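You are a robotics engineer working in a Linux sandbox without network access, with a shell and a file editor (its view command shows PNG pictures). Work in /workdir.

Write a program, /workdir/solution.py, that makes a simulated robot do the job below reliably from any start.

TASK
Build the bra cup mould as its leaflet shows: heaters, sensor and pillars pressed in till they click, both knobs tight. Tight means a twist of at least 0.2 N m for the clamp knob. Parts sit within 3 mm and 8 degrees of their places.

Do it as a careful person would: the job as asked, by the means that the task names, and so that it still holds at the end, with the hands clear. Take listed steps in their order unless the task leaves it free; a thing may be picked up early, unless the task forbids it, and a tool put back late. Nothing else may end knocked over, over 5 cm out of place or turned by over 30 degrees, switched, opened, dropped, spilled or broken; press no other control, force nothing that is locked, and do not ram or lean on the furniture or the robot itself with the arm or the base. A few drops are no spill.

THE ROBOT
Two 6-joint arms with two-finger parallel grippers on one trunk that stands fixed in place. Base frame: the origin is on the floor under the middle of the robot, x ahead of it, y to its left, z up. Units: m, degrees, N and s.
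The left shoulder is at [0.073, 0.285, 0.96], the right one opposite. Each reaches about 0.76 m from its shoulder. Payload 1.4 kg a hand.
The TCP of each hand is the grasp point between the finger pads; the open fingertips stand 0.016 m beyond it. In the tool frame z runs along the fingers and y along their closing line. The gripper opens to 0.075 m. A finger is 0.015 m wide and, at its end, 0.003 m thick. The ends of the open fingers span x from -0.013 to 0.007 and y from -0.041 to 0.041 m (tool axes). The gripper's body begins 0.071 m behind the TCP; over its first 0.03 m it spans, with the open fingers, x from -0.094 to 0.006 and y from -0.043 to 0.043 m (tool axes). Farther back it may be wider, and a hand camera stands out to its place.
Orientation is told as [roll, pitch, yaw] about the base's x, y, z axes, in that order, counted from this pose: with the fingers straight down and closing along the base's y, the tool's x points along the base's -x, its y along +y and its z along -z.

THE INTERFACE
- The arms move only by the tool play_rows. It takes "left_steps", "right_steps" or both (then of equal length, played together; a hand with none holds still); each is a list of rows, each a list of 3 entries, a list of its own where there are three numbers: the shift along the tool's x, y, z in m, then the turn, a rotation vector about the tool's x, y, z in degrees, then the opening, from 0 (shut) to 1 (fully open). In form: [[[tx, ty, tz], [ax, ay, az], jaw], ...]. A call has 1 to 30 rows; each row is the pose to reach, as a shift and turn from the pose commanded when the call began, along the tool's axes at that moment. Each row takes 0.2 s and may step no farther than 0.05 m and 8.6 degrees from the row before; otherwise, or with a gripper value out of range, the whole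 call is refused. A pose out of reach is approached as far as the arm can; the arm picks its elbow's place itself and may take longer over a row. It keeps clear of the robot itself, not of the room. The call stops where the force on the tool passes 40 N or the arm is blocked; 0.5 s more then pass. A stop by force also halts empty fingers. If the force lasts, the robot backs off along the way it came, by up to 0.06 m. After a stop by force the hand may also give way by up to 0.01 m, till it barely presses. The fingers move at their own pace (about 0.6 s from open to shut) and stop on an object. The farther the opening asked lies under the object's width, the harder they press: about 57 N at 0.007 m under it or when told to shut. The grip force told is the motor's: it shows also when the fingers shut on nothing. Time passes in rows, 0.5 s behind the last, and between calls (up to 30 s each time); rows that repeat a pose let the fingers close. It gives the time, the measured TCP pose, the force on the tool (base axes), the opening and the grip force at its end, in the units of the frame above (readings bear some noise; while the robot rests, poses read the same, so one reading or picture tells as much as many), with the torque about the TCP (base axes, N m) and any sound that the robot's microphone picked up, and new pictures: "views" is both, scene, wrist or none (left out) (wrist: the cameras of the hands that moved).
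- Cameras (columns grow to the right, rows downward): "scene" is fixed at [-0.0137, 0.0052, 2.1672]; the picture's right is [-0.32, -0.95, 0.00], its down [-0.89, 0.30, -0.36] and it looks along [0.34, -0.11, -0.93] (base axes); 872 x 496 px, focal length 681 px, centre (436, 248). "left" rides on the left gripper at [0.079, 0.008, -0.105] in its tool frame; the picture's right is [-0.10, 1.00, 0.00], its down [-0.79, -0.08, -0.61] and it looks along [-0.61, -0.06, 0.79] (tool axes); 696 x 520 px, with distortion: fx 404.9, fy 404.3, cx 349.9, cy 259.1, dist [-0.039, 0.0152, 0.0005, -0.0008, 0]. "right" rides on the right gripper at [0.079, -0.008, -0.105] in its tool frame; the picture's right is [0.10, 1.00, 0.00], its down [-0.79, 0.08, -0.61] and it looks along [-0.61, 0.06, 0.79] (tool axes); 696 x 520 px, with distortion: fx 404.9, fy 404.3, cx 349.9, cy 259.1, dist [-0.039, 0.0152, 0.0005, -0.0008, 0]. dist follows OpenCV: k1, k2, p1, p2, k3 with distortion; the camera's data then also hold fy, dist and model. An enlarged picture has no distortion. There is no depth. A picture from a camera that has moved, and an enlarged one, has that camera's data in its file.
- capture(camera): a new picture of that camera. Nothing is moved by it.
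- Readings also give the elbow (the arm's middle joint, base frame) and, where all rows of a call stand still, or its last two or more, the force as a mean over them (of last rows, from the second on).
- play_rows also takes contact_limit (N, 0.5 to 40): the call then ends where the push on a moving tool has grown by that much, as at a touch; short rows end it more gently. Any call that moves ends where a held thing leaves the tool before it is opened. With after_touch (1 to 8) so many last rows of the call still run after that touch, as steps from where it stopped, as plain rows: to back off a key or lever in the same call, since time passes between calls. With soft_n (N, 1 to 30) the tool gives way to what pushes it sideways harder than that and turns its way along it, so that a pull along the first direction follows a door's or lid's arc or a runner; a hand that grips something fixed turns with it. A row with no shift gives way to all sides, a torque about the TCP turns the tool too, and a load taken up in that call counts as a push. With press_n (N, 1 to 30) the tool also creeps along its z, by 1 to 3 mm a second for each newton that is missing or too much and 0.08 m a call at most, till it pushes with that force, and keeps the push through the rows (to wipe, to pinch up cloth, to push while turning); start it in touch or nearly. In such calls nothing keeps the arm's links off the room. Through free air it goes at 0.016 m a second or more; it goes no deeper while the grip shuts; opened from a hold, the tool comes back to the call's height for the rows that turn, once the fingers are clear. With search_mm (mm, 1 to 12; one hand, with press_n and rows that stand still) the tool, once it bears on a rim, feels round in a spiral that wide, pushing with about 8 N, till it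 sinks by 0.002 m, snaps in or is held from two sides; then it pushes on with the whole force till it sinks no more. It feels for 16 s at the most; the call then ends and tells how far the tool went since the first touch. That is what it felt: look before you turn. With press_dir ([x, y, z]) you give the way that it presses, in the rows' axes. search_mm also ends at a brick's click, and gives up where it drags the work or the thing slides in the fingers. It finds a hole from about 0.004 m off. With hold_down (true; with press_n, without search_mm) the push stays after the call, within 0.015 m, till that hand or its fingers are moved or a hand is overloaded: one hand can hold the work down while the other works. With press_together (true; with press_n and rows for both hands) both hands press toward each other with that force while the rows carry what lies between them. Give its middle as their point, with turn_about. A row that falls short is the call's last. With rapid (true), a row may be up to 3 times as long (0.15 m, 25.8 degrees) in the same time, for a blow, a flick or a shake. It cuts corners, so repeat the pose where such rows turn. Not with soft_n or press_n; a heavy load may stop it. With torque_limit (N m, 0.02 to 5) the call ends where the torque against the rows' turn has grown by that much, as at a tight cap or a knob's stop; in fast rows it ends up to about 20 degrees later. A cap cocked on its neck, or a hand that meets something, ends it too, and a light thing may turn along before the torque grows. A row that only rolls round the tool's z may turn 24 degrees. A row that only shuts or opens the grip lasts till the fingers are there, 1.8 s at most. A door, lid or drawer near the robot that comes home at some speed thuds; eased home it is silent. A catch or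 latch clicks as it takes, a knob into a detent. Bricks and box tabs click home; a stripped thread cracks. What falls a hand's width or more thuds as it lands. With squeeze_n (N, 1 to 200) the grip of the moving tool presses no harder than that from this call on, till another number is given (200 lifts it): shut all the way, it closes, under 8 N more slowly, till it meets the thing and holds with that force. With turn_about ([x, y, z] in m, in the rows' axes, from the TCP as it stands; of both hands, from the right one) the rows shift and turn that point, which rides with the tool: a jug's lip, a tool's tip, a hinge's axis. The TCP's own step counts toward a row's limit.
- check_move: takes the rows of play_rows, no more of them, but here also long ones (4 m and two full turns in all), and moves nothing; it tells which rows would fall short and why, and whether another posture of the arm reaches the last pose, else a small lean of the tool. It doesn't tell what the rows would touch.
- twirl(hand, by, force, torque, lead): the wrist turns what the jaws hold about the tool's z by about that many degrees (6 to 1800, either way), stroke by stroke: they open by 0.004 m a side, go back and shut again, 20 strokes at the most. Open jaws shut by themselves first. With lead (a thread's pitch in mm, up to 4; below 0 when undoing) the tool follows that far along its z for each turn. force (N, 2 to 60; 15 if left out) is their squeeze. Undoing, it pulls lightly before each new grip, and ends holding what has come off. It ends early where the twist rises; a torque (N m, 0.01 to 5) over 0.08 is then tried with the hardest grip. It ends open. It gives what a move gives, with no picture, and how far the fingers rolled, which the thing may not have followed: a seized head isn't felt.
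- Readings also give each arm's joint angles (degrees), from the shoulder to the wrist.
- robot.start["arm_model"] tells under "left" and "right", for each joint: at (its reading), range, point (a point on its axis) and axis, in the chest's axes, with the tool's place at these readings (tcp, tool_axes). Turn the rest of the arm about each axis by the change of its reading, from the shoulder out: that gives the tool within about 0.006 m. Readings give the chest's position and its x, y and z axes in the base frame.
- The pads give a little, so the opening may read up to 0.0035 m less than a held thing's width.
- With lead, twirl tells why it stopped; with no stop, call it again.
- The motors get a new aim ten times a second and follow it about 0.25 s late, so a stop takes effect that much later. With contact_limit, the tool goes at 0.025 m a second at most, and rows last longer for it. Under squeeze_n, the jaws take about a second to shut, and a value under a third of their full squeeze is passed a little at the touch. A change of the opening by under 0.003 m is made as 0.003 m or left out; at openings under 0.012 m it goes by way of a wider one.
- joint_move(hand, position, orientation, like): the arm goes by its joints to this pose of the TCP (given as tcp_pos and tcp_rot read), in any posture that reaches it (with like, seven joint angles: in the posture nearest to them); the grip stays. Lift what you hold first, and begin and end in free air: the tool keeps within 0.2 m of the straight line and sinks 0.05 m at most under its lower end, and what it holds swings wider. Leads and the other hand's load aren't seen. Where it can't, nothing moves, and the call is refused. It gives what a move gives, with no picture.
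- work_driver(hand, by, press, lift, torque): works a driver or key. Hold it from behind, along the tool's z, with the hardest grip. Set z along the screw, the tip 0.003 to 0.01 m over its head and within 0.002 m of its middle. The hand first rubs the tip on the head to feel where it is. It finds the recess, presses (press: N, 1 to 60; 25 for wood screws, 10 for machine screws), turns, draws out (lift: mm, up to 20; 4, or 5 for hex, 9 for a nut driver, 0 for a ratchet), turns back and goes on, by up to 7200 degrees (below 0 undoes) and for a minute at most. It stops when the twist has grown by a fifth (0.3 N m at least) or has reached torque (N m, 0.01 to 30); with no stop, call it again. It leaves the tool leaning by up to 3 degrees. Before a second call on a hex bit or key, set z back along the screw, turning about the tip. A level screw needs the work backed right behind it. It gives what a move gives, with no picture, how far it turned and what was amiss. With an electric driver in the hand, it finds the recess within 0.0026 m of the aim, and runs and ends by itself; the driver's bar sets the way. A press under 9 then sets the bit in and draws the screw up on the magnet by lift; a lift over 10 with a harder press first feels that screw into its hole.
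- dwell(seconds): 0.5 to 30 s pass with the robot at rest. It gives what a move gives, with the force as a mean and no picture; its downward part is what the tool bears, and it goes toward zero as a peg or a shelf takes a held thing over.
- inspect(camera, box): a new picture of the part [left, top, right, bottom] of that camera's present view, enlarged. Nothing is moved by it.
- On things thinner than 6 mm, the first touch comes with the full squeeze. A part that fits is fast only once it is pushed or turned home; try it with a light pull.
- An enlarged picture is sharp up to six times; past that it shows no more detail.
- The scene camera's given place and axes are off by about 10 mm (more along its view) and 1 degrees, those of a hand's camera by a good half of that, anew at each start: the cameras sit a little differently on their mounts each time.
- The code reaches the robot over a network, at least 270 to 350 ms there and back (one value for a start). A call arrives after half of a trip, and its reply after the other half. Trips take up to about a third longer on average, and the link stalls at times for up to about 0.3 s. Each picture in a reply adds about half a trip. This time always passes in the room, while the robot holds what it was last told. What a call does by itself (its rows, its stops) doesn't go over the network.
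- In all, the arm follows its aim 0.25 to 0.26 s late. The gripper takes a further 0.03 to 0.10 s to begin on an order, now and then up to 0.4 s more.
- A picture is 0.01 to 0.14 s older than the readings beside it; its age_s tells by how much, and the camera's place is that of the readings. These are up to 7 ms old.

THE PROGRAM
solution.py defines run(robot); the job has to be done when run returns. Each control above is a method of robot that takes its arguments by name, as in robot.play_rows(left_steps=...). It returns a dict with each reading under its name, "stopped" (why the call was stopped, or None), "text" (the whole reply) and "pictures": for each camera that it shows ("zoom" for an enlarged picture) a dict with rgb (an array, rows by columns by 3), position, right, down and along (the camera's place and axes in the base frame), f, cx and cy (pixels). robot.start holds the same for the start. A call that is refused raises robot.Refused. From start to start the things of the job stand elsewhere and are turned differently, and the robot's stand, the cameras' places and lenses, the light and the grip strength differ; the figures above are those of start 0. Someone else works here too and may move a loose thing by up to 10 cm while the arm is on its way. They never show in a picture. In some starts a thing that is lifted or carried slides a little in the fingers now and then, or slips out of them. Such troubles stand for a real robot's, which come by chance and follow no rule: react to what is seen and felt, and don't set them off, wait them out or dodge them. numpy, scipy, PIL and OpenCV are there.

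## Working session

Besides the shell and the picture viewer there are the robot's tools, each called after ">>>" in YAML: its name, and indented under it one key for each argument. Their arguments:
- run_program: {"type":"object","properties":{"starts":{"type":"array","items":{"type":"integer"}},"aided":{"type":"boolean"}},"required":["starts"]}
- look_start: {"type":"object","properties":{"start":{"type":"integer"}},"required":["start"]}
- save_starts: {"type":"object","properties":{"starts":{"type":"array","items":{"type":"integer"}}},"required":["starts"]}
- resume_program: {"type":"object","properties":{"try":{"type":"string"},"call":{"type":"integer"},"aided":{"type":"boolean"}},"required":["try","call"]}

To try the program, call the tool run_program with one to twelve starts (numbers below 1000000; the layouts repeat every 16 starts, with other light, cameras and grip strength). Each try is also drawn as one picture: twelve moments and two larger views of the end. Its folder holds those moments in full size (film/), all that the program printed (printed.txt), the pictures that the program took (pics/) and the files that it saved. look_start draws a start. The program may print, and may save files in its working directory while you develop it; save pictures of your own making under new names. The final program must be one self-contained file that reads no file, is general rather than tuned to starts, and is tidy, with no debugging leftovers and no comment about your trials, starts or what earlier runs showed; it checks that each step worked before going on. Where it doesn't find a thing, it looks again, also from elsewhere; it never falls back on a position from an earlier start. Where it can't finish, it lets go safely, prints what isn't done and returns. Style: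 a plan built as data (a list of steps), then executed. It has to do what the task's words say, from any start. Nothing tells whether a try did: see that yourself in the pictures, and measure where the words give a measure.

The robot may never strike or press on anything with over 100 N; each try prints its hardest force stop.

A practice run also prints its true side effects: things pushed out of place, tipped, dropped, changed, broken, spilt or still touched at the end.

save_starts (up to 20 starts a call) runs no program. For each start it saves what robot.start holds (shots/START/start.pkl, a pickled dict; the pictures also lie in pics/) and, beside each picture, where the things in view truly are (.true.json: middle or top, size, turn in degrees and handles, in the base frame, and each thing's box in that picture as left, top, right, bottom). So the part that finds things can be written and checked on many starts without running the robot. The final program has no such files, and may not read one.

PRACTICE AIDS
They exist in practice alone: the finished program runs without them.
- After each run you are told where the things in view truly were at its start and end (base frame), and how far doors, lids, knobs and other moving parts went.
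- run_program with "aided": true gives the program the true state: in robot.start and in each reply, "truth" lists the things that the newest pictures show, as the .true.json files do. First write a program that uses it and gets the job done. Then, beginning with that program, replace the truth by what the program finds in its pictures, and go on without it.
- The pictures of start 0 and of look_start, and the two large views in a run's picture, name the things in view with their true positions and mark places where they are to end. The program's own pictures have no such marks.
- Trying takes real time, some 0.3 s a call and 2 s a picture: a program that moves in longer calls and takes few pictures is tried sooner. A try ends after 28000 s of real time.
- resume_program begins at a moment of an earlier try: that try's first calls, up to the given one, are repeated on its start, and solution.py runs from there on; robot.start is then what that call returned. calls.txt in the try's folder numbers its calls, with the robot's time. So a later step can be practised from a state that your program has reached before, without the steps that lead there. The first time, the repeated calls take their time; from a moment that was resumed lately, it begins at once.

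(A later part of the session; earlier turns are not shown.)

```bash
cd /workdir; cat dev/src/80_handling.py
```

```text
# ------------------------------------------------------------------ taking and putting

PECKS = np.array([(0, 0)] * 4 + [(radius * np.cos(2.4 * k), radius * np.sin(2.4 * k))
                                 for k, radius in enumerate(np.linspace(0.6, 2.8, 16))]) * MM
PRESSES = (20, 26, 31, 31, 35, 35)  # in N


def approach(bench, leg):
    """Look, and plan anew where needed, till a hand stands right before the thing; give the leg."""
    thing, pictures, doubted = leg.thing, [], False
    for _ in range(7):
        arm, tool = leg.arm, thing.pose @ leg.spin @ leg.grasp.pose
        before = arm.reach(tool @ BACK)
        if pictures:
            bench.travel(arm, [before], leg.grasp.opening)
            pictures.append(bench.look(arm))
        else:
            pictures.append(bench.view(arm, thing, 0.17 + thing.kind.size, 1.0 * doubted, before))
        if not bench.recheck(thing, pictures):
            if doubted:
                thing.lost = True
                raise Trouble(f"the {thing.kind.name} is not where it was")
            pictures, doubted = [], True
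            continue
        tools = thing.pose @ thing.kind.spins @ leg.grasp.pose
        changes = np.linalg.norm(difference(tools, tool) * np.repeat([1, 0.03], 3), axis=1)
        nearest = changes.argmin()
        if changes[nearest] > 6 * MM or not np.isfinite(room_costs(bench, arm, thing, leg.grasp, tools[nearest, None], 0.0, 0.0)[0]):
            leg = plan_carry(bench, [thing], leg.goals)
            if leg is None:
                raise Trouble(f"no grasp takes the {thing.kind.name} to its place")
        else:
            leg.spin = thing.kind.spins[nearest]
            if len(pictures) > 1:
                return leg
    raise Trouble(f"the {thing.kind.name} does not show plainly")


def seize(leg):
    """Close the fingers on a thing that lies before the hand."""
    thing, arm, grasp = leg.thing, leg.arm, leg.grasp
    tool = thing.pose @ leg.spin @ grasp.pose
    near_table = lowest(arm, arm.solve(tool), hand_balls(arm, grasp.opening)) < TABLE + 3 * MM
    goal = raised(tool, -0.5 * MM * near_table)
    arm.settle(tool @ shift(z=-0.025), 2.5 * MM)
    arm.line(goal, 0.006, learn=not near_table)
    for tolerance in (2 * MM, 4 * MM, 4 * MM):
        if arm.miss(tool) > tolerance:
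            arm.line(goal, learn=arm.miss(tool) > 4 * MM)
    off = difference(inverse(arm.tool) @ tool @ inverse(grasp.pose), inverse(grasp.pose))
    log("seize", thing.kind.name, arm.side, "miss", mm(difference(inverse(tool) @ arm.tool, np.eye(4))), "tilt", round(np.arccos(-tool[2, 2]) / DEG))  # dev
    arm.grasp = grasp
    if arm.miss(tool) > 7 * MM:
        thing.lost = True
        raise Trouble(f"the hand does not get to the {thing.kind.name}")
    width = arm.grip(0, squeeze_n=thing.kind.squeeze if grasp.firm else 15)
    if abs(width - grasp.width + 1 * MM) > 3.5 * MM if grasp.firm else width < 4 * MM:
        thing.lost = True
        raise Trouble(f"the fingers missed the {thing.kind.name}")
    arm.held, arm.grasp = thing, replace(grasp, pose=inverse(moved(inverse(grasp.pose), off * [1, 0, 1, 0, 1, 0])), width=width)
    arm.seized = arm.grasp.pose


def holds(arm):
    return arm.held is not None and arm.width > 0.45 * min(arm.grasp.width, 16 * MM)


def check_hold(arm):
    if not holds(arm):
        raise Trouble(f"the {arm.held.kind.name} has slipped out")


def held_pose(arm):
    return arm.tool @ inverse(arm.grasp.pose)


def held_solids(arm):
    return arm.held.kind.shape.solids.at(held_pose(arm)) if arm.held else Solids()


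def lift(bench, arm):
    """Raise the seized thing till it is free; one that sticks is let go again."""
    thing, host, arm.loaded = arm.held, arm.held.host, True
    arm.origin = Place(inverse(host.pose) @ thing.pose, sunk_depth(thing) - 2 * MM, host) if host else Place(thing.pose)
    goal = raised(arm.tool, sunk_depth(thing) + HOVER)
    for count in range(4):
        with contextlib.suppress(Trouble):
            arm.line(goal, 0.006)
        check_hold(arm)
        if goal[2, 3] - arm.tool[2, 3] < 0.6 * HOVER or count > 1 and not host:
            thing.host, thing.placed = None, False
            return
    thing.placed = host is bench.mould
    release(arm, arm.origin)
    raise Trouble(f"the {thing.kind.name} does not come free")


def sight_held(arm, pictures, others, doubt=0):
    """Correct the held thing's pose in the hand by a picture of the hand's camera and, if there is one, another from aside.

    The thing is taken to have slid in the fingers only where that fits far better, or where there is much doubt.
    """
    kind, tool = arm.held.kind, arm.tool
    (own, *aside), shape = kind.looks(pictures, tool[:3, 3])
    aside = [picture for picture in aside if len(shape.trace(picture, held_pose(arm), others)[0]) > 15]
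    start = tool @ inverse(arm.seized if aside else arm.grasp.pose)
    pads = tool @ shift(z=8 * MM) @ rot("y", -34 * DEG)
    slack = ([3, 2, 3], [3, 3, 3]) if not kind.small else ([2, 0.7, 2 if aside else 0.5], [0.5, 1, 0.5])
    leans, depths, rolls = np.arange(-30, 31, 5 if kind is DIE else 3), np.arange(-10, 11, 2), np.arange(-18, 19, 6) if kind is DIE else [0]
    end_on = kind.small and abs(start[:3, 2] @ pads[:3, 2]) > 0.85
    if (end_on or kind is SPRING) and not aside:
        # A coil, or a part seen from its end, shows neither its lean nor its depth.
        slack, leans, depths = ([2, 0.7, 0.05], [0.05] * 3), [0], [0]
    if end_on and kind is not SPRING:
        own.cover(box((-0.03, 0), (-0.03, 0.03), (-0.022, -0.02)).at(pose(start[:3, 3] + kind.length * start[:3, 2], pads[:3, :3])))
    plays = [0.5 * MM, 0.5 * MM + 0.015 * (start[2, 3] - PLATE_TOP)] if aside else [0.0]

    def fitted(T):
        twists = freedom(*slack, pads[:3, :3])
        twists[:3, 3:] = np.cross(twists[3:, 3:].T, T[:3, 3] - pads[:3, 3]).T
        return fit_outline([own, *aside], shape, T, twists, (3 if kind.small else 6) * MM, others, plays)

    def sought(leans, rolls, count):
        x, y, z = np.multiply(grid(rolls, leans, rolls), DEG)
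        poses = pads @ rot("x", x) @ rot("y", y) @ rot("z", z) @ inverse(pads) @ start
        offsets = np.stack(grid(np.arange(-8, 9, 2), [0], depths), 1) * MM @ pads[:3, :3].T
        return max((fitted(T) for _, T in search_outline([own, *aside], shape, poses, offsets, 2 * MM, count)), key=lambda fit: fit.merit)

    fit = fitted(start)
    if aside and (shifted := sought([0], [0], 1)).merit > 1.1 * fit.merit:
        fit = shifted
    if aside or fit.support < 0.65:
        slid, gain = sought(leans, rolls, 5), 1 + (0.05 if not kind.small else 0.25 if aside else 0.5) / (1 + doubt)
        if slid.merit > gain * fit.merit and slid.support > (0.4 if aside else 0.6):
            fit = slid
    log("held", kind.name, round(fit.support, 2), fit.count, mm(difference(inverse(tool) @ fit.pose, inverse(arm.seized))), "aside", len(aside), "endon", int(end_on))  # dev
    if fit.support > 0.4:
        arm.grasp = replace(arm.grasp, pose=inverse(fit.pose) @ tool)


def lookout(bench, arm, place):
    """A posture over a place; a pin is held a little aside there, so that it does not hide its hole."""
    over = place.tool(arm.grasp, place.depth + HOVER)
    if place.host and arm.held.kind in SNAPS:
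        q = arm.solve(over @ shift(y=np.array([-0.014, 0.014])))
        q = q[arm.room(q) > DEG]
        gaps = clearance(arm, q, bench.obstacles(arm), laden_balls(arm, arm.width))
        if np.any(gaps > 5 * MM):
            return q[gaps.argmax()]
    return arm.reach(over)


def take_aim(bench, arm, place, doubt):
    """Look at the held thing and at its seat."""
    check_hold(arm)
    note_aim(bench, arm, place)  # dev
    host, pictures = place.host, [bench.look(arm)]
    if host:
        shows = bench.place_host(host, pictures[0], held_solids(arm))
        pictures += bench.watch(arm, host, raised(place.pose, place.depth + 0.015)[:3, 3])
        if not shows and len(pictures) == 1:
            host.lost = True
            raise Trouble(f"the {host.kind.name} is not where it was")
    sight_held(arm, pictures, bench.solids(), doubt)


def suit(bench, arm, place):
    """A place spun to suit the hand. Where that can't hold the thing upright there, a little lean is overlooked."""
    kind, grasp = arm.held.kind, arm.grasp
    for lean in np.array([0, 0.5, -0.5, 1, -1]) * kind.lean * DEG:
        held = moved(np.eye(4), np.r_[0, 0, 0, lean * grasp.pose[:3, 1]]) @ grasp.pose
        costs = room_costs(bench, arm, arm.held, grasp, place.pose @ kind.spins @ held, place.depth, 0.0)
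        costs[0] -= 1.5
        if np.isfinite(costs.min()):
            log("suit", lean / DEG, costs.argmin()) if lean or costs.argmin() else None  # dev
            arm.grasp = replace(grasp, pose=held)
            return place.spun(kind.spins[costs.argmin()])
    raise Trouble(f"the {kind.name} can not be brought to its place as it is held")


def bring(bench, arm, place, doubt=0):
    """Carry the held thing to just over a place; give that place, spun to suit the hand."""
    place = suit(bench, arm, place)
    for _ in range(4):
        bench.travel(arm, [lookout(bench, arm, place)])
        if arm.grasp.firm:
            take_aim(bench, arm, place, doubt)
        place = suit(bench, arm, place)
        if arm.miss(place.tool(arm.grasp, place.depth + HOVER)) < 22 * MM:
            return place
    raise Trouble(f"the {arm.held.kind.name} does not stay still in the hand")


def height_over(arm, place):
    """How far the held thing still is over its place."""
    return held_pose(arm)[2, 3] - place.pose[2, 3]


def rise(arm, height):
    """Poses that take the tool straight up to a height."""
    way = max(height - arm.tool[2, 3], 0.0)
    return list(between(arm.tool, raised(arm.tool, way), int(way / (5 * MM)) + 1))


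def peck(arm, aim, force):
    """Lift the tool off, take it over an aim and dip it a little below that."""
    poses = rise(arm, aim[2, 3] + 8 * MM) + [raised(aim, height * MM) for height in (8, 8, 7, 3, 0, -3, -4)]
    arm.push(poses, np.r_[np.zeros(len(poses) - 2), force / 3, force])


def insert(bench, arm, place):
    """Peck with the held thing round its seat till it goes in, and now and then take aim anew; give the place."""
    drift, rims = np.zeros(3), []
    for count, offset in enumerate(np.c_[PECKS, np.zeros(len(PECKS))]):
        if count in (4, 9, 15):
            arm.push(rise(arm, place.tool(arm.grasp, place.depth + HOVER)[2, 3]), 0)
            place, rims = bring(bench, arm, place, count // 4), []
        mouth = raised(place.pose, place.depth + np.clip(np.percentile(rims or [0], 70), -3 * MM, 3 * MM))
        aim = shift(*offset - drift) @ mouth @ arm.grasp.pose
        if not rims:
            arm.line(raised(aim, 15 * MM))
            arm.line(raised(aim, 8 * MM))
        peck(arm, aim, 3)
        if held_pose(arm)[2, 3] < mouth[2, 3] - 2 * MM:
            log("peck", count, ((held_pose(arm) - mouth)[:3, 3] / MM).round(1), "drift", (drift / MM).round(1))  # dev
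            arm.push([raised(aim, -depth * MM) for depth in (7, 10, 10)], [4, 7, 8])
        check_hold(arm)
        off = (held_pose(arm) - mouth)[:3, 3]
        log("peck", count, (off / MM).round(1), "drift", (drift / MM).round(1))  # dev
        if "snap" in arm.heard or off[2] < -min(0.55 * place.depth, 4.3 * MM) and lower(arm, place) < 0.45 * place.depth + 2 * MM:
            return place
        rims.append(height_over(arm, place) - place.depth)
        if min(rims) > 12 * MM and bench.missing(arm.held.kind) > 0:
            bench.things.append(Thing(arm.held.kind, place.pose, host=place.host, sure=True, placed=place.host is bench.mould))
            raise Trouble(f"the seat for the {arm.held.kind.name} is not free")
        drift = np.clip(drift + (off - offset) * [1, 1, 0] / min(count + 3, 6), -4 * MM, 4 * MM)
    place.host.lost = True
    raise Trouble(f"the {arm.held.kind.name} does not find its seat")


def lower(arm, place):
    """Take the held thing straight down into its seat and lean on it there; tell how far over its place it ends."""
    height = max(height_over(arm, place), 0.0) + 1.5 * MM
    poses = between(arm.tool, raised(arm.tool, -height), int(height / (4 * MM)) + 1)
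    arm.push(np.r_[poses, poses[-1:]], 4)
    log("lowered", round(height_over(arm, place) / MM, 1))  # dev
    return height_over(arm, place)


def lay(arm, place):
    """Take the held thing down to the table without leaning on it, for that would set it rolling."""
    arm.line(place.tool(arm.grasp, 8 * MM))
    for _ in range(3):
        arm.line(raised(arm.tool, 0.5 * MM - height_over(arm, place)), 0.004, learn=False)
        if height_over(arm, place) < 2.5 * MM:
            break
    return place


def press(arm, point, forces):
    """Push down on a point in ever harder pulses till something clicks or the tool slips off; tell whether it clicked.

    From pulse to pulse the push is rocked a little to and fro, so that a pin does not jam in its hole.
    """
    start, ahead = arm.tool, unit((point - arm.base[:3, 3]) * [1, 1, 0])
    for force, rock in zip(forces, itertools.cycle((0, 0, 1, -1))):
        if "snap" not in arm.heard and arm.miss(start) < 14 * MM:
            pulse = force * np.array([0.3, 0.7, 1, 1, 1, 0.5, 0.1])
            arm.push([arm.tool] * len(pulse), pulse, lever=point - start[:3, 3] + rock * 7 * MM * ahead, rapid=True)
            log("press", force, arm.heard, arm.reply["stopped"], ((arm.tool - start)[:3, 3] / MM).round(1))  # dev
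    return "snap" in arm.heard


def release(arm, place):
    """Leave the held thing at a place: open the fingers and draw the hand back."""
    arm.relax()
    arm.held.pose, arm.held.host = place.pose, place.host
    arm.held = None
    path = arm.solve(between(arm.tool, arm.tool @ BACK, 7))
    with contextlib.suppress(Trouble):
        arm.follow(np.r_[[arm.joints], path[np.cumprod(arm.room(path) > -0.5 * DEG) > 0]], opening=arm.grasp.opening, squeeze_n=200)


def withdraw(bench, arm):
    """Open a hand that is close to something, and draw it back."""
    if not bench.folded(arm):
        arm.relax()
        arm.grip(max(arm.grasp.opening if arm.grasp else 0.0, arm.opening), squeeze_n=200)
        bench.back_off(arm, arm.opening)


def put(bench, arm, place, for_good=False):
    """Bring the held thing to a place and leave it there; a pin that is to stay is pressed in."""
    thing = arm.held
    place = bring(bench, arm, place)
    arm.heard = ""
    try:
        place = insert(bench, arm, place) if place.host else lay(arm, place)
    except Trouble:
        if "snap" not in arm.heard:
            arm.push(rise(arm, place.tool(arm.grasp, place.depth + HOVER)[2, 3]), 0)
            raise
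    if place.host is bench.mould:
        thing.done = thing.kind in SNAPS and press(arm, held_pose(arm)[:3, 3], PRESSES * for_good)
        thing.placed = for_good or thing.done
    log("put", thing.kind.name, "height", round(height_over(arm, place) / MM, 1), "heard", arm.heard)  # dev
    release(arm, place)


def carry(bench, leg):
    """Do a first leg, or a better one once the thing shows plainly; tell whether it ended at a goal."""
    leg = approach(bench, leg)
    seize(leg)
    lift(bench, leg.arm)
    put(bench, leg.arm, leg.place, leg.last)
    return leg.last or leg.thing.done


def set_down(bench, arm):
    """Put the held thing down somewhere safe: as it rests, or else just as it is held."""
    thing = arm.held
    sight_held(arm, [bench.look(arm)], bench.solids())
    places = free_places(bench, thing) + [arm.origin] * (arm.origin.host is not bench.mould)
    resting = len(places)
    turned = pose([0, 0, 0], held_pose(arm)[:3, :3])
    drop = -apply(turned @ arm.grasp.pose, laden_balls(arm, arm.grasp.opening)[:, :3])[:, 2].min() + 4 * MM
    spots = np.unique([(place.pose @ shift(z=thing.kind.middle))[:2, 3].round(3) for place in places if not place.host], axis=0)
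    places += [Place(shift(*spot, TABLE + drop) @ rot("z", heading * DEG) @ turned, cost=6.0)
               for spot in spots for heading in range(0, 360, 30)]
    tools = np.array([place.pose @ thing.kind.spins @ arm.grasp.pose for place in places])
    costs = reach_costs(arm, tools, np.array([[place.depth] for place in places])).min(1) + [place.cost for place in places]
    for k in np.argsort(costs + bench.chance.uniform(0, 1, len(costs)))[:np.isfinite(costs).sum()]:
        if np.isfinite(room_costs(bench, arm, thing, arm.grasp, tools[k], places[k].depth).min()):
            put(bench, arm, places[k])
            thing.lost = k >= resting
            return
    raise Trouble(f"there is no room to put the {thing.kind.name} down")


def press_home(bench, thing):
    """Take a new hold of a pin that stands in its hole and press it; tell whether it clicked."""
    leg = plan_leg(bench, thing, [Place(thing.pose)])
    if thing.kind is not PILLAR and (not leg or bench.setbacks % 2 == 0):
        return poke_home(bench, thing)
    if not leg:
        raise Trouble(f"no hand gets at the {thing.kind.name} to press it")
    leg = approach(bench, leg)
    arm, seat = leg.arm, Place(inverse(bench.mould.pose) @ thing.pose, host=bench.mould)
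    seize(leg)
    arm.heard = ""
    try:
        thing.done = press(arm, thing.middle, PRESSES[1:])
    finally:
        release(arm, seat)
    return thing.done


def poke_home(bench, thing):
    """Press a pin with a broad head with the shut fingertips; tell whether it clicked."""
    top = thing.pose @ shift(z=thing.kind.length)
    options = []
    for arm, lean in itertools.product(bench.arms, range(-30, 51, 10)):
        tips = Grasp(tool_axes(0, lean * DEG) @ shift(-1.5 * MM - 5 * MM * np.sign(lean), 0, -16 * MM), 0.0, 0.0)
        tools = top @ thing.kind.spins @ tips.pose
        costs = room_costs(bench, arm, thing, tips, tools, 5 * MM) + bench.chance.uniform(0, 0.3)
        options.append((costs.min(), arm, tools[costs.argmin()]))
    cost, arm, tool = min(options, key=lambda option: option[0])
    if not np.isfinite(cost):
        raise Trouble(f"no hand gets at the {thing.kind.name} to press it")
    tool = inverse(thing.pose) @ tool
    bench.travel(arm, [arm.reach(raised(thing.pose @ tool, 27 * MM))], 0.0)
    bench.place_host(bench.mould, bench.look(arm))
    tool, drift, arm.heard = thing.pose @ tool, np.zeros(3), ""
    arm.line(raised(tool, 14 * MM))
    for _ in range(6):
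        peck(arm, shift(*-drift) @ raised(tool, 3 * MM), 0)
        off = (arm.tool - tool)[:3, 3]
        log("touch", (off / MM).round(1))  # dev
        if np.linalg.norm(off[:2]) < 2 * MM:
            press(arm, (arm.tool @ shift(z=16 * MM))[:3, 3], (22, 30, 35))
            break
        drift += 0.4 * off * [1, 1, 0]
    log("pressed", thing.kind.name, arm.heard, mm(difference(arm.tool, tool)))  # dev
    thing.done = "snap" in arm.heard
    arm.relax()
    arm.line(raised(tool, 27 * MM))
    return thing.done
```

```bash
cd /workdir; cat dev/src/82_room.py dev/src/85_knobs.py; cat dev/src/40_models.py
```

```text
# ------------------------------------------------------------------ making room


def move(bench, things, choices, keep_off=NO_ZONE, depth=0):
    """Take one of the things to a goal, by way of stops and making room where needed; give that thing.

    choices gives lists of goals, the best list first.
    """
    for _ in range(12):
        leg = next(filter(None, (plan_carry(bench, things, goals) for goals in choices())), None)
        if leg is None and depth < 3:
            leg = make_room(bench, things, choices, keep_off, depth)
        elif leg is None:
            break
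        if leg:
            things = [leg.thing]
            if carry(bench, leg):
                return leg.thing
    raise Trouble(f"the {things[0].kind.name} does not get to its place")


def move_aside(bench, thing, keep_off=NO_ZONE, depth=0):
    move(bench, [thing], lambda: [free_places(bench, thing, keep_off)], keep_off, depth)


def make_room(bench, things, choices, keep_off, depth):
    """Shift one thing that bars the way, a small one rather than a large one; where none does, give the leg."""
    parts = [thing for thing in bench.things if thing.kind in PARTS and not (thing.placed or thing.done)]
    small, racks = [part for part in parts if part.kind.small], bench.loose(RACK)
    for movable in (small, small + racks, parts + racks):
        legs = []
        for thing in things:
            with bench.supposing([other for other in movable if other not in (thing, thing.host)]):
                legs.append(plan_carry(bench, [thing], choices()[-1]))
        leg = cheapest(legs)
        if leg:
            break
    else:
        doubted = things[bench.setbacks % len(things)]
        doubted.lost = not doubted.host
        raise Trouble(f"no grasp takes a {things[0].kind.name} to its place")
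    zones, others = list(leg.zones()), [other for other in movable if other not in (leg.thing, leg.thing.host)]
    keep_off = np.vstack([keep_off, *zones])
    for zone in zones:
        gaps = {other: zone_gaps(other.solids, zone).min() for other in others}
        log("room", leg.thing.kind.name, {o.kind.name + str(k): round(g / MM) for k, (o, g) in enumerate(gaps.items()) if g < 6 * MM})  # dev
        if any(gaps.get(rack, 1.0) < 2 * MM for rack in racks):
            return shift_rack(bench, racks[0], zone, keep_off, depth)
        if min(gaps.values(), default=1.0) < 2 * MM:
            return move_aside(bench, min(gaps, key=gaps.get), keep_off, depth + 1)
    return leg


def dragged(T, point, way):
    """The pose in which the rack ends when a point of it is led along a way."""
    for step in [way / 8] * 8:
        lever = (point - T[:3, 3]) * [1, 1, 0]
        T = shift(*point + step) @ rot("z", np.cross(lever, step)[2] / (0.07 ** 2 + lever @ lever)) @ shift(*-point) @ T
        point = point + step
    return T


def shift_rack(bench, rack, zone, keep_off, depth):
    """Drag the rack out of a zone by one of its pillars, so little that it stays at its place."""
    small = [thing for thing in bench.things if thing.kind.small and not thing.host]
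    fixed, hull = bench.solids([rack, *bench.guests(rack), *small]), skin(RACK.shape.solids, 0.012)
    least = min(fixed.distance(apply(rack.pose, hull)).min(), 4 * MM)
    options = []
    for pillar in bench.guests(rack):
        for heading, length in itertools.product(np.arange(0, 360, 30) * DEG, (0.02, 0.032, 0.045, 0.06, 0.075)):
            way = length * np.array([np.cos(heading), np.sin(heading), 0])
            T = dragged(rack.pose, pillar.middle, way)
            off, sweep = difference(T, bench.rack_home), apply(between(rack.pose, T, 3), hull).reshape(-1, 3)
            if (pillar.kind is PILLAR and np.linalg.norm(off[:2]) < 0.038 and abs(off[5]) < 20 * DEG
                    and fixed.distance(sweep).min() >= least):
                gap = min(zone_gaps(RACK.shape.solids.at(T), zone).min(), 0.015)
                swept = [thing for thing in small if thing.solids.distance(sweep).min()
                         < min(6 * MM, thing.solids.distance(apply(rack.pose, hull)).min() - MM)]
                options.append((gap - 0.003 * len(swept) - 0.05 * length, gap, pillar, way, swept, sweep))
    for _, gap, pillar, way, swept, sweep in sorted(options, key=lambda option: -option[0])[:12]:
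        with bench.supposing(set(bench.guests(rack)) - {pillar}):
            arrives = plan_leg(bench, pillar, [Place(raised(shift(*way) @ pillar.pose, 0.0))])
        leg = arrives and plan_leg(bench, pillar, [Place(pillar.pose)])
        if leg and gap > zone_gaps(rack.solids, zone).min() + MM:
            log("drag", (way / MM).round(), "gap", round(gap / MM, 1), "swept", len(swept))  # dev
            for thing in swept:
                move_aside(bench, thing, np.r_[keep_off, np.c_[sweep, np.zeros(len(sweep))]], depth + 1)
            return drag(bench, leg, way)
    raise Trouble("the rack can not be shifted out of the way")


def drag(bench, leg, way):
    """Lead a pillar along a way while it stands in the rack, and look where the rack has got to."""
    leg = approach(bench, leg)
    arm, rack, start = leg.arm, leg.thing.host, leg.thing.middle
    seize(leg)
    rack.lost, tool = True, arm.tool
    try:
        poses = between(tool, shift(*way) @ tool, int(np.linalg.norm(way) / 0.004))
        arm.push(poses, 3, unit(way))
    finally:
        bench.set_pose(rack, dragged(rack.pose, start, (arm.tool - tool)[:3, 3] * [1, 1, 0]))
        release(arm, Place(inverse(rack.pose) @ leg.thing.pose, host=rack))
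    bench.locate(rack)


def fetch_strays(bench):
    """Fetch the parts that no hand would get at any more once their turn has come."""
    built = []
    for kind in PARTS:
        built += [Thing(kind, seat.pose) for seat in bench.seats(bench.mould, kind)]
        for thing in bench.loose(kind) if kind.small else ():
            with bench.supposing([other for other in bench.things if other.kind.small and other is not thing and not other.done], built):
                easy = (thing.host or any(np.isfinite(room_costs(bench, arm, thing, grasp, thing.pose @ kind.spins @ grasp.pose, 0.0, 5 * MM).min())
                                          for arm in bench.arms for grasp in kind.grasps) or len(makeshift_grasps(bench, thing)) > 10)
            if not easy:
                log("stray", kind.name, (thing.middle / MM).round())  # dev
                move_aside(bench, thing)
# ------------------------------------------------------------------ turning the knobs

PITCH = 1.25 * MM
NOTCH = 7.5 * DEG  # the turn of one row
TWIST = 0.33  # the twist at which a knob is tight for sure, in N m


def known_gap(bench, T):
    """How far a knob at a pose is over the frame."""
    return (inverse(bench.mould.pose) @ T)[2, 3] - (FRAME_TOP - PLATE_TOP)


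def swing(bench, arm, knob, grasp):
    """The tool's poses, seen from a knob, through which a grasp has room to turn it clockwise all the way down."""
    tools = rot("z", -np.arange(0, 4 * np.pi, NOTCH)) @ grasp.pose
    q = arm.solve(raised(knob.pose, -known_gap(bench, knob.pose)) @ tools)
    balls = hand_balls(arm, grasp.opening)
    free = np.minimum(arm.room(q), arm.room(arm.solve(knob.pose @ tools))) > 4 * DEG
    free[free] = clearance(arm, q[free], bench.obstacles(arm, [knob]), balls[balls[:, 2] < -0.01]) > 3 * MM
    runs = np.split(np.arange(len(q)), np.flatnonzero(np.diff(free)) + 1)
    return tools[max((run for run in runs if free[run[0]]), key=len, default=[])]


def plan_strokes(bench, knob):
    """The arm and grasp that turn a knob best, and the tool's poses of one stroke."""
    options = []
    for arm, grasp in itertools.product(bench.arms, KNOB.grasps):
        tools = swing(bench, arm, knob, grasp)
        tools = tools[max(0, len(tools) - 20) // 2:][:20]
        if len(tools) > 3:
            cost = room_costs(bench, arm, knob, grasp, knob.pose @ tools[None, len(tools) // 2], 0.0)[0]
            options.append((cost + grasp.cost + 50 / len(tools) + bench.chance.uniform(0, 0.3 + 0.3 * bench.setbacks), arm, grasp, tools))
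    if not options or not np.isfinite(min(option[0] for option in options)):
        raise Trouble("no hand has room to turn the knob")
    return min(options, key=lambda option: option[0])[1:]


def knob_gap(bench, arm, knob):
    """Look how far a knob still is over the frame."""
    pictures = [bench.look(arm)]
    bench.place_host(bench.mould, pictures[0])
    pictures += bench.watch(arm, bench.mould, knob.middle)
    twists, others = freedom([0.7, 0.7, 2], [0.1] * 3), bench.solids([knob, bench.mould])
    fit = max((fit_outline(pictures, KNOB.shape, raised(knob.pose, height * MM), twists, 2 * MM, others) for height in (0, -3, 3)),
              key=lambda fit: fit.support)
    known, seen = known_gap(bench, knob.pose), known_gap(bench, fit.pose)
    gap = max(seen, 0.0) if fit.support > 0.45 else known
    log("knob", round(fit.support, 2), len(pictures), round(known / MM, 1), round(seen / MM, 1))  # dev
    knob.pose = raised(knob.pose, gap - known)
    return gap


def tighten(bench, knob):
    """Turn a knob stroke by stroke till it is down and has resisted three strokes; tell whether it did.

    A long stroke ends where the twist rises. The last ones are short and not stopped, so that their twist can be read.
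    """
    arm, grasp, tools = plan_strokes(bench, knob)
    at = middle = len(tools) // 2
    arm.grasp, twists, misses = grasp, [], 0
    bench.travel(arm, [arm.reach(knob.pose @ tools[at] @ BACK)], grasp.opening)
    gap = knob_gap(bench, arm, knob)
    arm.line(knob.pose @ tools[at], 0.008)
    for stroke in range(30 + int(18 * np.pi / NOTCH / len(tools))):
        short = twists or gap < 2.2 * MM
        half = 2 + len(twists) // 4 if twists else 4
        notches = np.clip(middle + np.minimum(np.arange(-half, half + 2), half - 1), 0, len(tools) - 1) if short else np.arange(len(tools))
        back = np.linspace(at, notches[0], abs(at - notches[0]) + 1).round().astype(int)
        arm.follow(arm.reach(knob.pose @ tools[np.r_[back, notches[0]]]), opening=grasp.opening)
        log("back", mm(difference(arm.tool, knob.pose @ tools[notches[0]])))  # dev
        arm.settle(knob.pose @ tools[notches[0]], 5 * MM, 2)
        free = arm.push(knob.pose @ tools[notches], 2, opening=0.0, squeeze_n=200, **{} if short else {"torque_limit": 0.6})
        twist, held = arm.reply[arm.side + "_torque"][2], abs(arm.width - grasp.width) < 7 * MM
        at = angle_between(arm.tool[:3, 1], (knob.pose @ tools)[:, :3, 1]).argmin()
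        log("stroke", stroke, arm.side, notches[0], at, notches[-1], free, arm.width, twist, arm.heard, mm(difference(arm.tool, knob.pose @ tools[at])))  # dev
        misses = 0 if held else misses + 1
        if misses > 1:
            raise Trouble("the fingers have lost the knob")
        if misses:
            continue
        advance = np.clip(gap, 0, max(at - notches[0], 0) * NOTCH / (2 * np.pi) * PITCH)
        knob.pose, gap = raised(knob.pose, -advance), gap - advance
        twists = twists + [twist] if twist > TWIST / 2 or not free else []
        tight = np.sum(np.greater(twists, TWIST)) > 2
        if tight or stroke % 7 == 6:
            gap = knob_gap(bench, arm, knob)
        knob.done = tight and gap < 2.5 * MM
        if knob.done or len(twists) > 8:
            break
    withdraw(bench, arm)
    return knob.done
# ------------------------------------------------------------------ the parts


def rectangle(x, y, z):
    corners = [(x, y, z), (-x, y, z), (-x, -y, z), (x, -y, z)]
    return list(zip(corners, corners[1:] + corners[:1]))


def slab(x, y, z, holes=(), dark=1):
    """A block from its half sizes and its range in z, with (x, y, radius) holes; all in mm."""
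    x, y, z = x * MM, y * MM, np.multiply(z, MM)
    return Shape(box((-x, x), (-y, y), z), [(a * MM, b * MM, z[1], r * MM, dark, 0) for a, b, r in holes],
                 lines=rectangle(x, y, z[1]))


def turned(profile, rings):
    """A round body from its (radius, z) profile and the (radius, z, bevel) rings that show, in mm."""
    shape = Shape(Solids(), [np.multiply((0, 0, z, r, 0, bevel), MM) for r, z, bevel in rings])
    for (r0, z0), (r1, z1) in itertools.pairwise(np.multiply(profile, MM)):
        if z1 > z0 + 2.5 * MM:
            shape.cones.append((0, 0, z0, r0, z1, r1))
        if z1 > z0:
            steps = np.linspace((r0, z0), (r1, z1), int(abs(r1 - r0) / (4 * MM)) + 2)
            for low, high in itertools.pairwise(steps):
                shape.solids += cylinder(min(low[0], high[0]), (low[1], high[1]))
    return shape


def headed(pin, head):
    """A pin with a head, from their radii in mm."""
    return turned([(pin - 0.7, 0), (pin, 1), (pin, 17), (head, 17), (head, 35.5), (head - 1.4, 37)],
                  [(pin, 0, -0.9), (pin, 17, 0), (head, 17, 0), (head, 37, 1.4)])


@dataclass
class Grasp:
    """The tool's pose on a part, the width held, the opening beforehand and a cost.

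    A grasp that is not firm serves only to move a part over the table.
    """
    pose: np.ndarray
    width: float
    opening: float
    cost: float = 0.0
    firm: bool = True


def pinch(at, lean, bite, width, cost=0.0, play=16):
    """Fingers that lean about their closing line and reach past a point by bite; in mm and degrees."""
    T = at @ tool_axes(0, lean * DEG) @ shift(-1.0 * MM, 0, (bite - 16) * MM)
    return Grasp(T, width * MM, min((width + play) * MM, FULL_OPENING), cost)


def low_bite(depth, tilt):
    """The bite that takes the fingertips' lowest corner a depth below the point, at a tilt."""
    return (depth - 6 * abs(np.sin(tilt * DEG))) / np.cos(tilt * DEG)


def rod_grasps(radius, height, bite, lying_height):
    """Grasps of a round part: from above while it stands, and by the fingertips while it lies."""
    grasps = []
    for play, cost in ((16, 0.0), (9, 0.4)):
        grasps += [pinch(shift(z=height * MM), lean, bite, 2 * radius, cost, play) for lean in (-30, -15, 0, 15, 30, 40, 50, 58)]
        grasps += [pinch(shift(z=lying_height * MM), lean, low_bite(radius - 1.2, abs(lean) - 90), 2 * radius, cost + 0.3, play)
                   for lean in (-115, -90, -65, -45, -37, 56, 70, 90, 115, 143)]
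    return grasps


def rest_pose(height, tilt, spot):
    """A part tilted by some degrees, with the point spot of its axis at a height; in mm."""
    return shift(z=height * MM) @ rot("y", tilt * DEG) @ shift(z=-spot * MM)


@dataclass(eq=False)
class Kind:
    """A kind of thing: how it looks, how it may lie about and how it may be held.

    tint names its colour and size is how wide that shows. rests tell its poses on a level surface, and
    symmetry by how many degrees it may be turned about its axis. patch is a part of it by whose colour
    it is told from other things: that colour, and a radius and two heights in mm. lean is by how many
    degrees it may lean and still go into a seat.
    """
    name: str
    count: int
    shape: Shape
    tint: str
    size: float
    rests: list
    grasps: list = field(default_factory=list)
    squeeze: float = 200
    mass: float = 0.0
    symmetry: int = 15
    patch: tuple = ()
    lean: int = 8

    @property
    def round(self):
        return self.symmetry < 180

    @property
    def small(self):
        return self.size < 0.03

    @property
    def middle(self):
        return self.rests[0][2] * MM

    @property
    def radius(self):
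        return self.shape.solids.halves[:, 0].max()

    @property
    def length(self):
        return np.max(self.shape.solids.poses[:, 2, 3] + self.shape.solids.halves[:, 2])

    @property
    def spread(self):
        """How widely and in what steps its outline is sought round a first guess, in mm."""
        return (32, 4) if not self.tint else (4.5, 2.25) if self.small else (20, 5) if self.round else (72, 8)

    def looks(self, pictures, point):
        """The pictures and the shape by which it is sought at a point: from near, a spring's coil would mislead."""
        if self is SPRING and min(picture.pixel_size(point) for picture in pictures) < 0.65 * MM:
            return [picture.blue_things for picture in pictures], SPRING_SHADOW
        return pictures, self.shape

    @property
    def spins(self):
        return rot("z", np.arange(0, 360, self.symmetry) * DEG)


PLATE_TOP = TABLE + 21 * MM
FRAME_TOP = PLATE_TOP + 52 * MM
PILLAR_HOLES = [(62, 122), (62, -122), (-62, 122), (-62, -122)]
HEATER_HOLES = [(66, 64), (66, -64), (-66, 64), (-66, -64)]
DIE_HOLES = [(0, -64), (0, 64)]
SENSOR_HOLES = [(-30, 0)]
STUDS = [(62, 0), (-62, 0)]
PLATE_HOLES = [(*at, radius) for holes, radius in ((PILLAR_HOLES, 6), (HEATER_HOLES, 5.1), (DIE_HOLES, 15.2), (SENSOR_HOLES, 3.1))
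               for at in holes]
STUD = turned([(4, 0), (4, 65), (3, 66)], [(4, 66, 1)])
PLATE = Kind("plate", 1, slab(80, 138, (-21, 0), PLATE_HOLES).plus(STUD, (62 * MM, 0, 0)).plus(STUD, (-62 * MM, 0, 0)), "", 0.16,
             [(21, 0, 0)], symmetry=360)
HEATER = Kind("heater", 4, headed(5, 8), "white", 14 * MM,
              [(8, 90, 27), (10, 180, 27)], rod_grasps(8, 29, 6, 27), patch=("brass", 3, 3, 15))
SENSOR = Kind("sensor", 1, headed(3, 6.5), "yellow", 12 * MM,
              [(6.5, 90, 27), (10, 180, 27)], rod_grasps(6.5, 29, 6, 27), patch=("yellow", 4, 19, 35))
PILLAR = Kind("pillar", 4, turned([(4, 0), (6, 2), (6, 83), (4, 85)], [(6, 0, -2), (6, 83, 0), (4, 85, 0)]), "", 12 * MM,
              [(6, 90, 42.5), (42.5, 0, 42.5)], rod_grasps(6, 66, 13, 58), mass=0.07, lean=4)
SPRING = Kind("spring", 4, turned([(10, 0), (10, 46)], [(10, 0, 0), (10, 46, 0), (6.6, 46, 0)]), "blue", 18 * MM,
              [(23, 0, 23), (10, 90, 23)], rod_grasps(10, 35, 9, 30), squeeze=25, patch=("blue", 8, 3, 44), lean=12)
SPRING_SHADOW = replace(turned([(9.8, 2), (9.8, 43)], [(9.8, 2, 0), (9.8, 43, 0)]), shadow=True)
KNOB = Kind("knob", 2, turned([(9, 0), (9, 4), (14, 4), (14, 14)], [(14, 4, 0), (14, 14, 0), (4.3, 14, 0)]), "black", 22 * MM,
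            [(10, 0, 10)], [pinch(shift(z=11 * MM), lean, low_bite(9, lean), 28, cost, play)
                           for play, cost in ((16, 0.0), (9, 0.4)) for lean in (-20, -10, 0, 10, 20, 30, 36, 40, 42, 44, 47, 53)],
            patch=("dark", 9, 6, 12), lean=4)
DIE = Kind("die", 2, turned([(14.7, 0), (14.7, 11), (26, 14.5), (41, 27.5), (49.5, 41), (52, 56)], [(52, 56, 0), (46.8, 56, 0)]), "steel", 0.07,
           [(30, 0, 28), (40, 0, 28), (31, 22, 28), (30, 43, 28)],
           [pinch(shift(0, side * 48 * MM, 48 * MM) @ rot("x", -side * 10 * DEG), lean, 10, 7, max(0, -1 - lean / 10), 20)
            for side in (-1, 1) for lean in range(-40, 51, 10)], mass=0.2, lean=20)
FRAME_HOLES = [(*at, radius) for holes, radius in ((PILLAR_HOLES, 6.5), (STUDS, 4.9), (DIE_HOLES, 48.4)) for at in holes]
FRAME = Kind("frame", 1, slab(80, 138, (0, 6), FRAME_HOLES, 0).plus(slab(23, 7.5, (6, 28)), (0, 0, 0)), "red", 0.16,
             [(6, 0, 6), (18, 0, 6)],
             [pinch(shift(z=19 * MM) @ rot("z", turn * DEG), lean, low_bite(10, lean), width, cost)
              for turn, width, cost in ((0, 15, 0.0), (90, 46, 0.3)) for lean in range(-30, 51, 10)], mass=0.4, symmetry=180, lean=4)
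RACK_PILLARS = [(35, y) for y in (100, 50, 0, -50)]
RACK_HOLES = {HEATER: [(-35, y) for y in (100, 50, 0, -50)], SENSOR: [(0, -100)], PILLAR: RACK_PILLARS}
RACK = Kind("rack", 1, slab(60, 125, (-22, 0), [(*at, 6.15) for at in RACK_HOLES[HEATER]] + [(0, -100, 4.1)]), "wood", 0.12,
            [(22, 0, 0)], symmetry=360)
DIE_RACK = Kind("die rack", 1, slab(41, 120, (-22, 0), [(0, -70, 16.5), (0, 70, 16.5)]), "wood", 0.07,
                [(22, 0, 0)], symmetry=360)
# Seats in a host: their places, the height of the part's lowest tip there and how deep it goes, in mm.
SEATS = {(PLATE, HEATER): (HEATER_HOLES, -17, 17), (PLATE, SENSOR): (SENSOR_HOLES, -17, 17),
         (PLATE, PILLAR): (PILLAR_HOLES, -16, 16), (PLATE, DIE): (DIE_HOLES, -10, 10),
         (PLATE, SPRING): (PILLAR_HOLES, 0, 69), (PLATE, FRAME): ([(0, 0)], 46, 23), (PLATE, KNOB): (STUDS, 59.5, 7),
         (RACK, HEATER): (RACK_HOLES[HEATER], -17, 17), (RACK, SENSOR): (RACK_HOLES[SENSOR], -17, 17),
         (RACK, PILLAR): (RACK_PILLARS, -17.5, 17.5), (DIE_RACK, DIE): ([(0, -70), (0, 70)], -10, 10)}
SNAPS = (HEATER, SENSOR, PILLAR)
PARTS = (HEATER, SENSOR, PILLAR, DIE, SPRING, FRAME, KNOB)

# The leaflet stands on the middle of its foot. Its edges and ruled lines run between (y, z) ends, in mm.
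LEAFLET_SETBACK, TABLE_DEPTH = 0.385, 0.595
LEAFLET_LEAN = rot("y", 29.5 * DEG)
LEAFLET_LINES = ([[(y, low), (y, 260)] for y, low in ((-210, 0), (-101, 96), (0, 8), (101, 96), (210, 0))]
                 + [[(-210, z), (210, z)] for z in (0, 96, 185)] + [[(-41, 12), (-41, 80)], [(-41, 80), (-158, 80)]])
LEAFLET = Shape(box((0, 0.15), (-0.21, 0.21), (0, 0.3)).at(LEAFLET_LEAN),
                lines=[apply(LEAFLET_LEAN, np.c_[[0, 0], ends] * MM) for ends in LEAFLET_LINES])
# What the arms keep off round the table, seen from the plate: other work, a shelf and a column.
NEIGHBOURS = (box((-0.4, 0.5), (-1.3, -0.69), (-0.1, 0.19)) + box((0.37, 0.9), (-1.3, 1.0), (-0.1, 0.2))
              + box((-0.035, 0.6), (0.535, 1.0), (-0.7, 1.2)))
WIDE_LEAFLET = box((0, 0.15), (-0.28, 0.28), (0, 0.3)).at(shift(0.11, 0, -0.021) @ LEAFLET_LEAN)
TRUNK = box((-0.3, 0.1), (-0.1, 0.1), (0.0, 1.6)) + cylinder(0.08, (0.9, 1.04), 0.06, 0.3) + cylinder(0.08, (0.9, 1.04), 0.06, -0.3)
```

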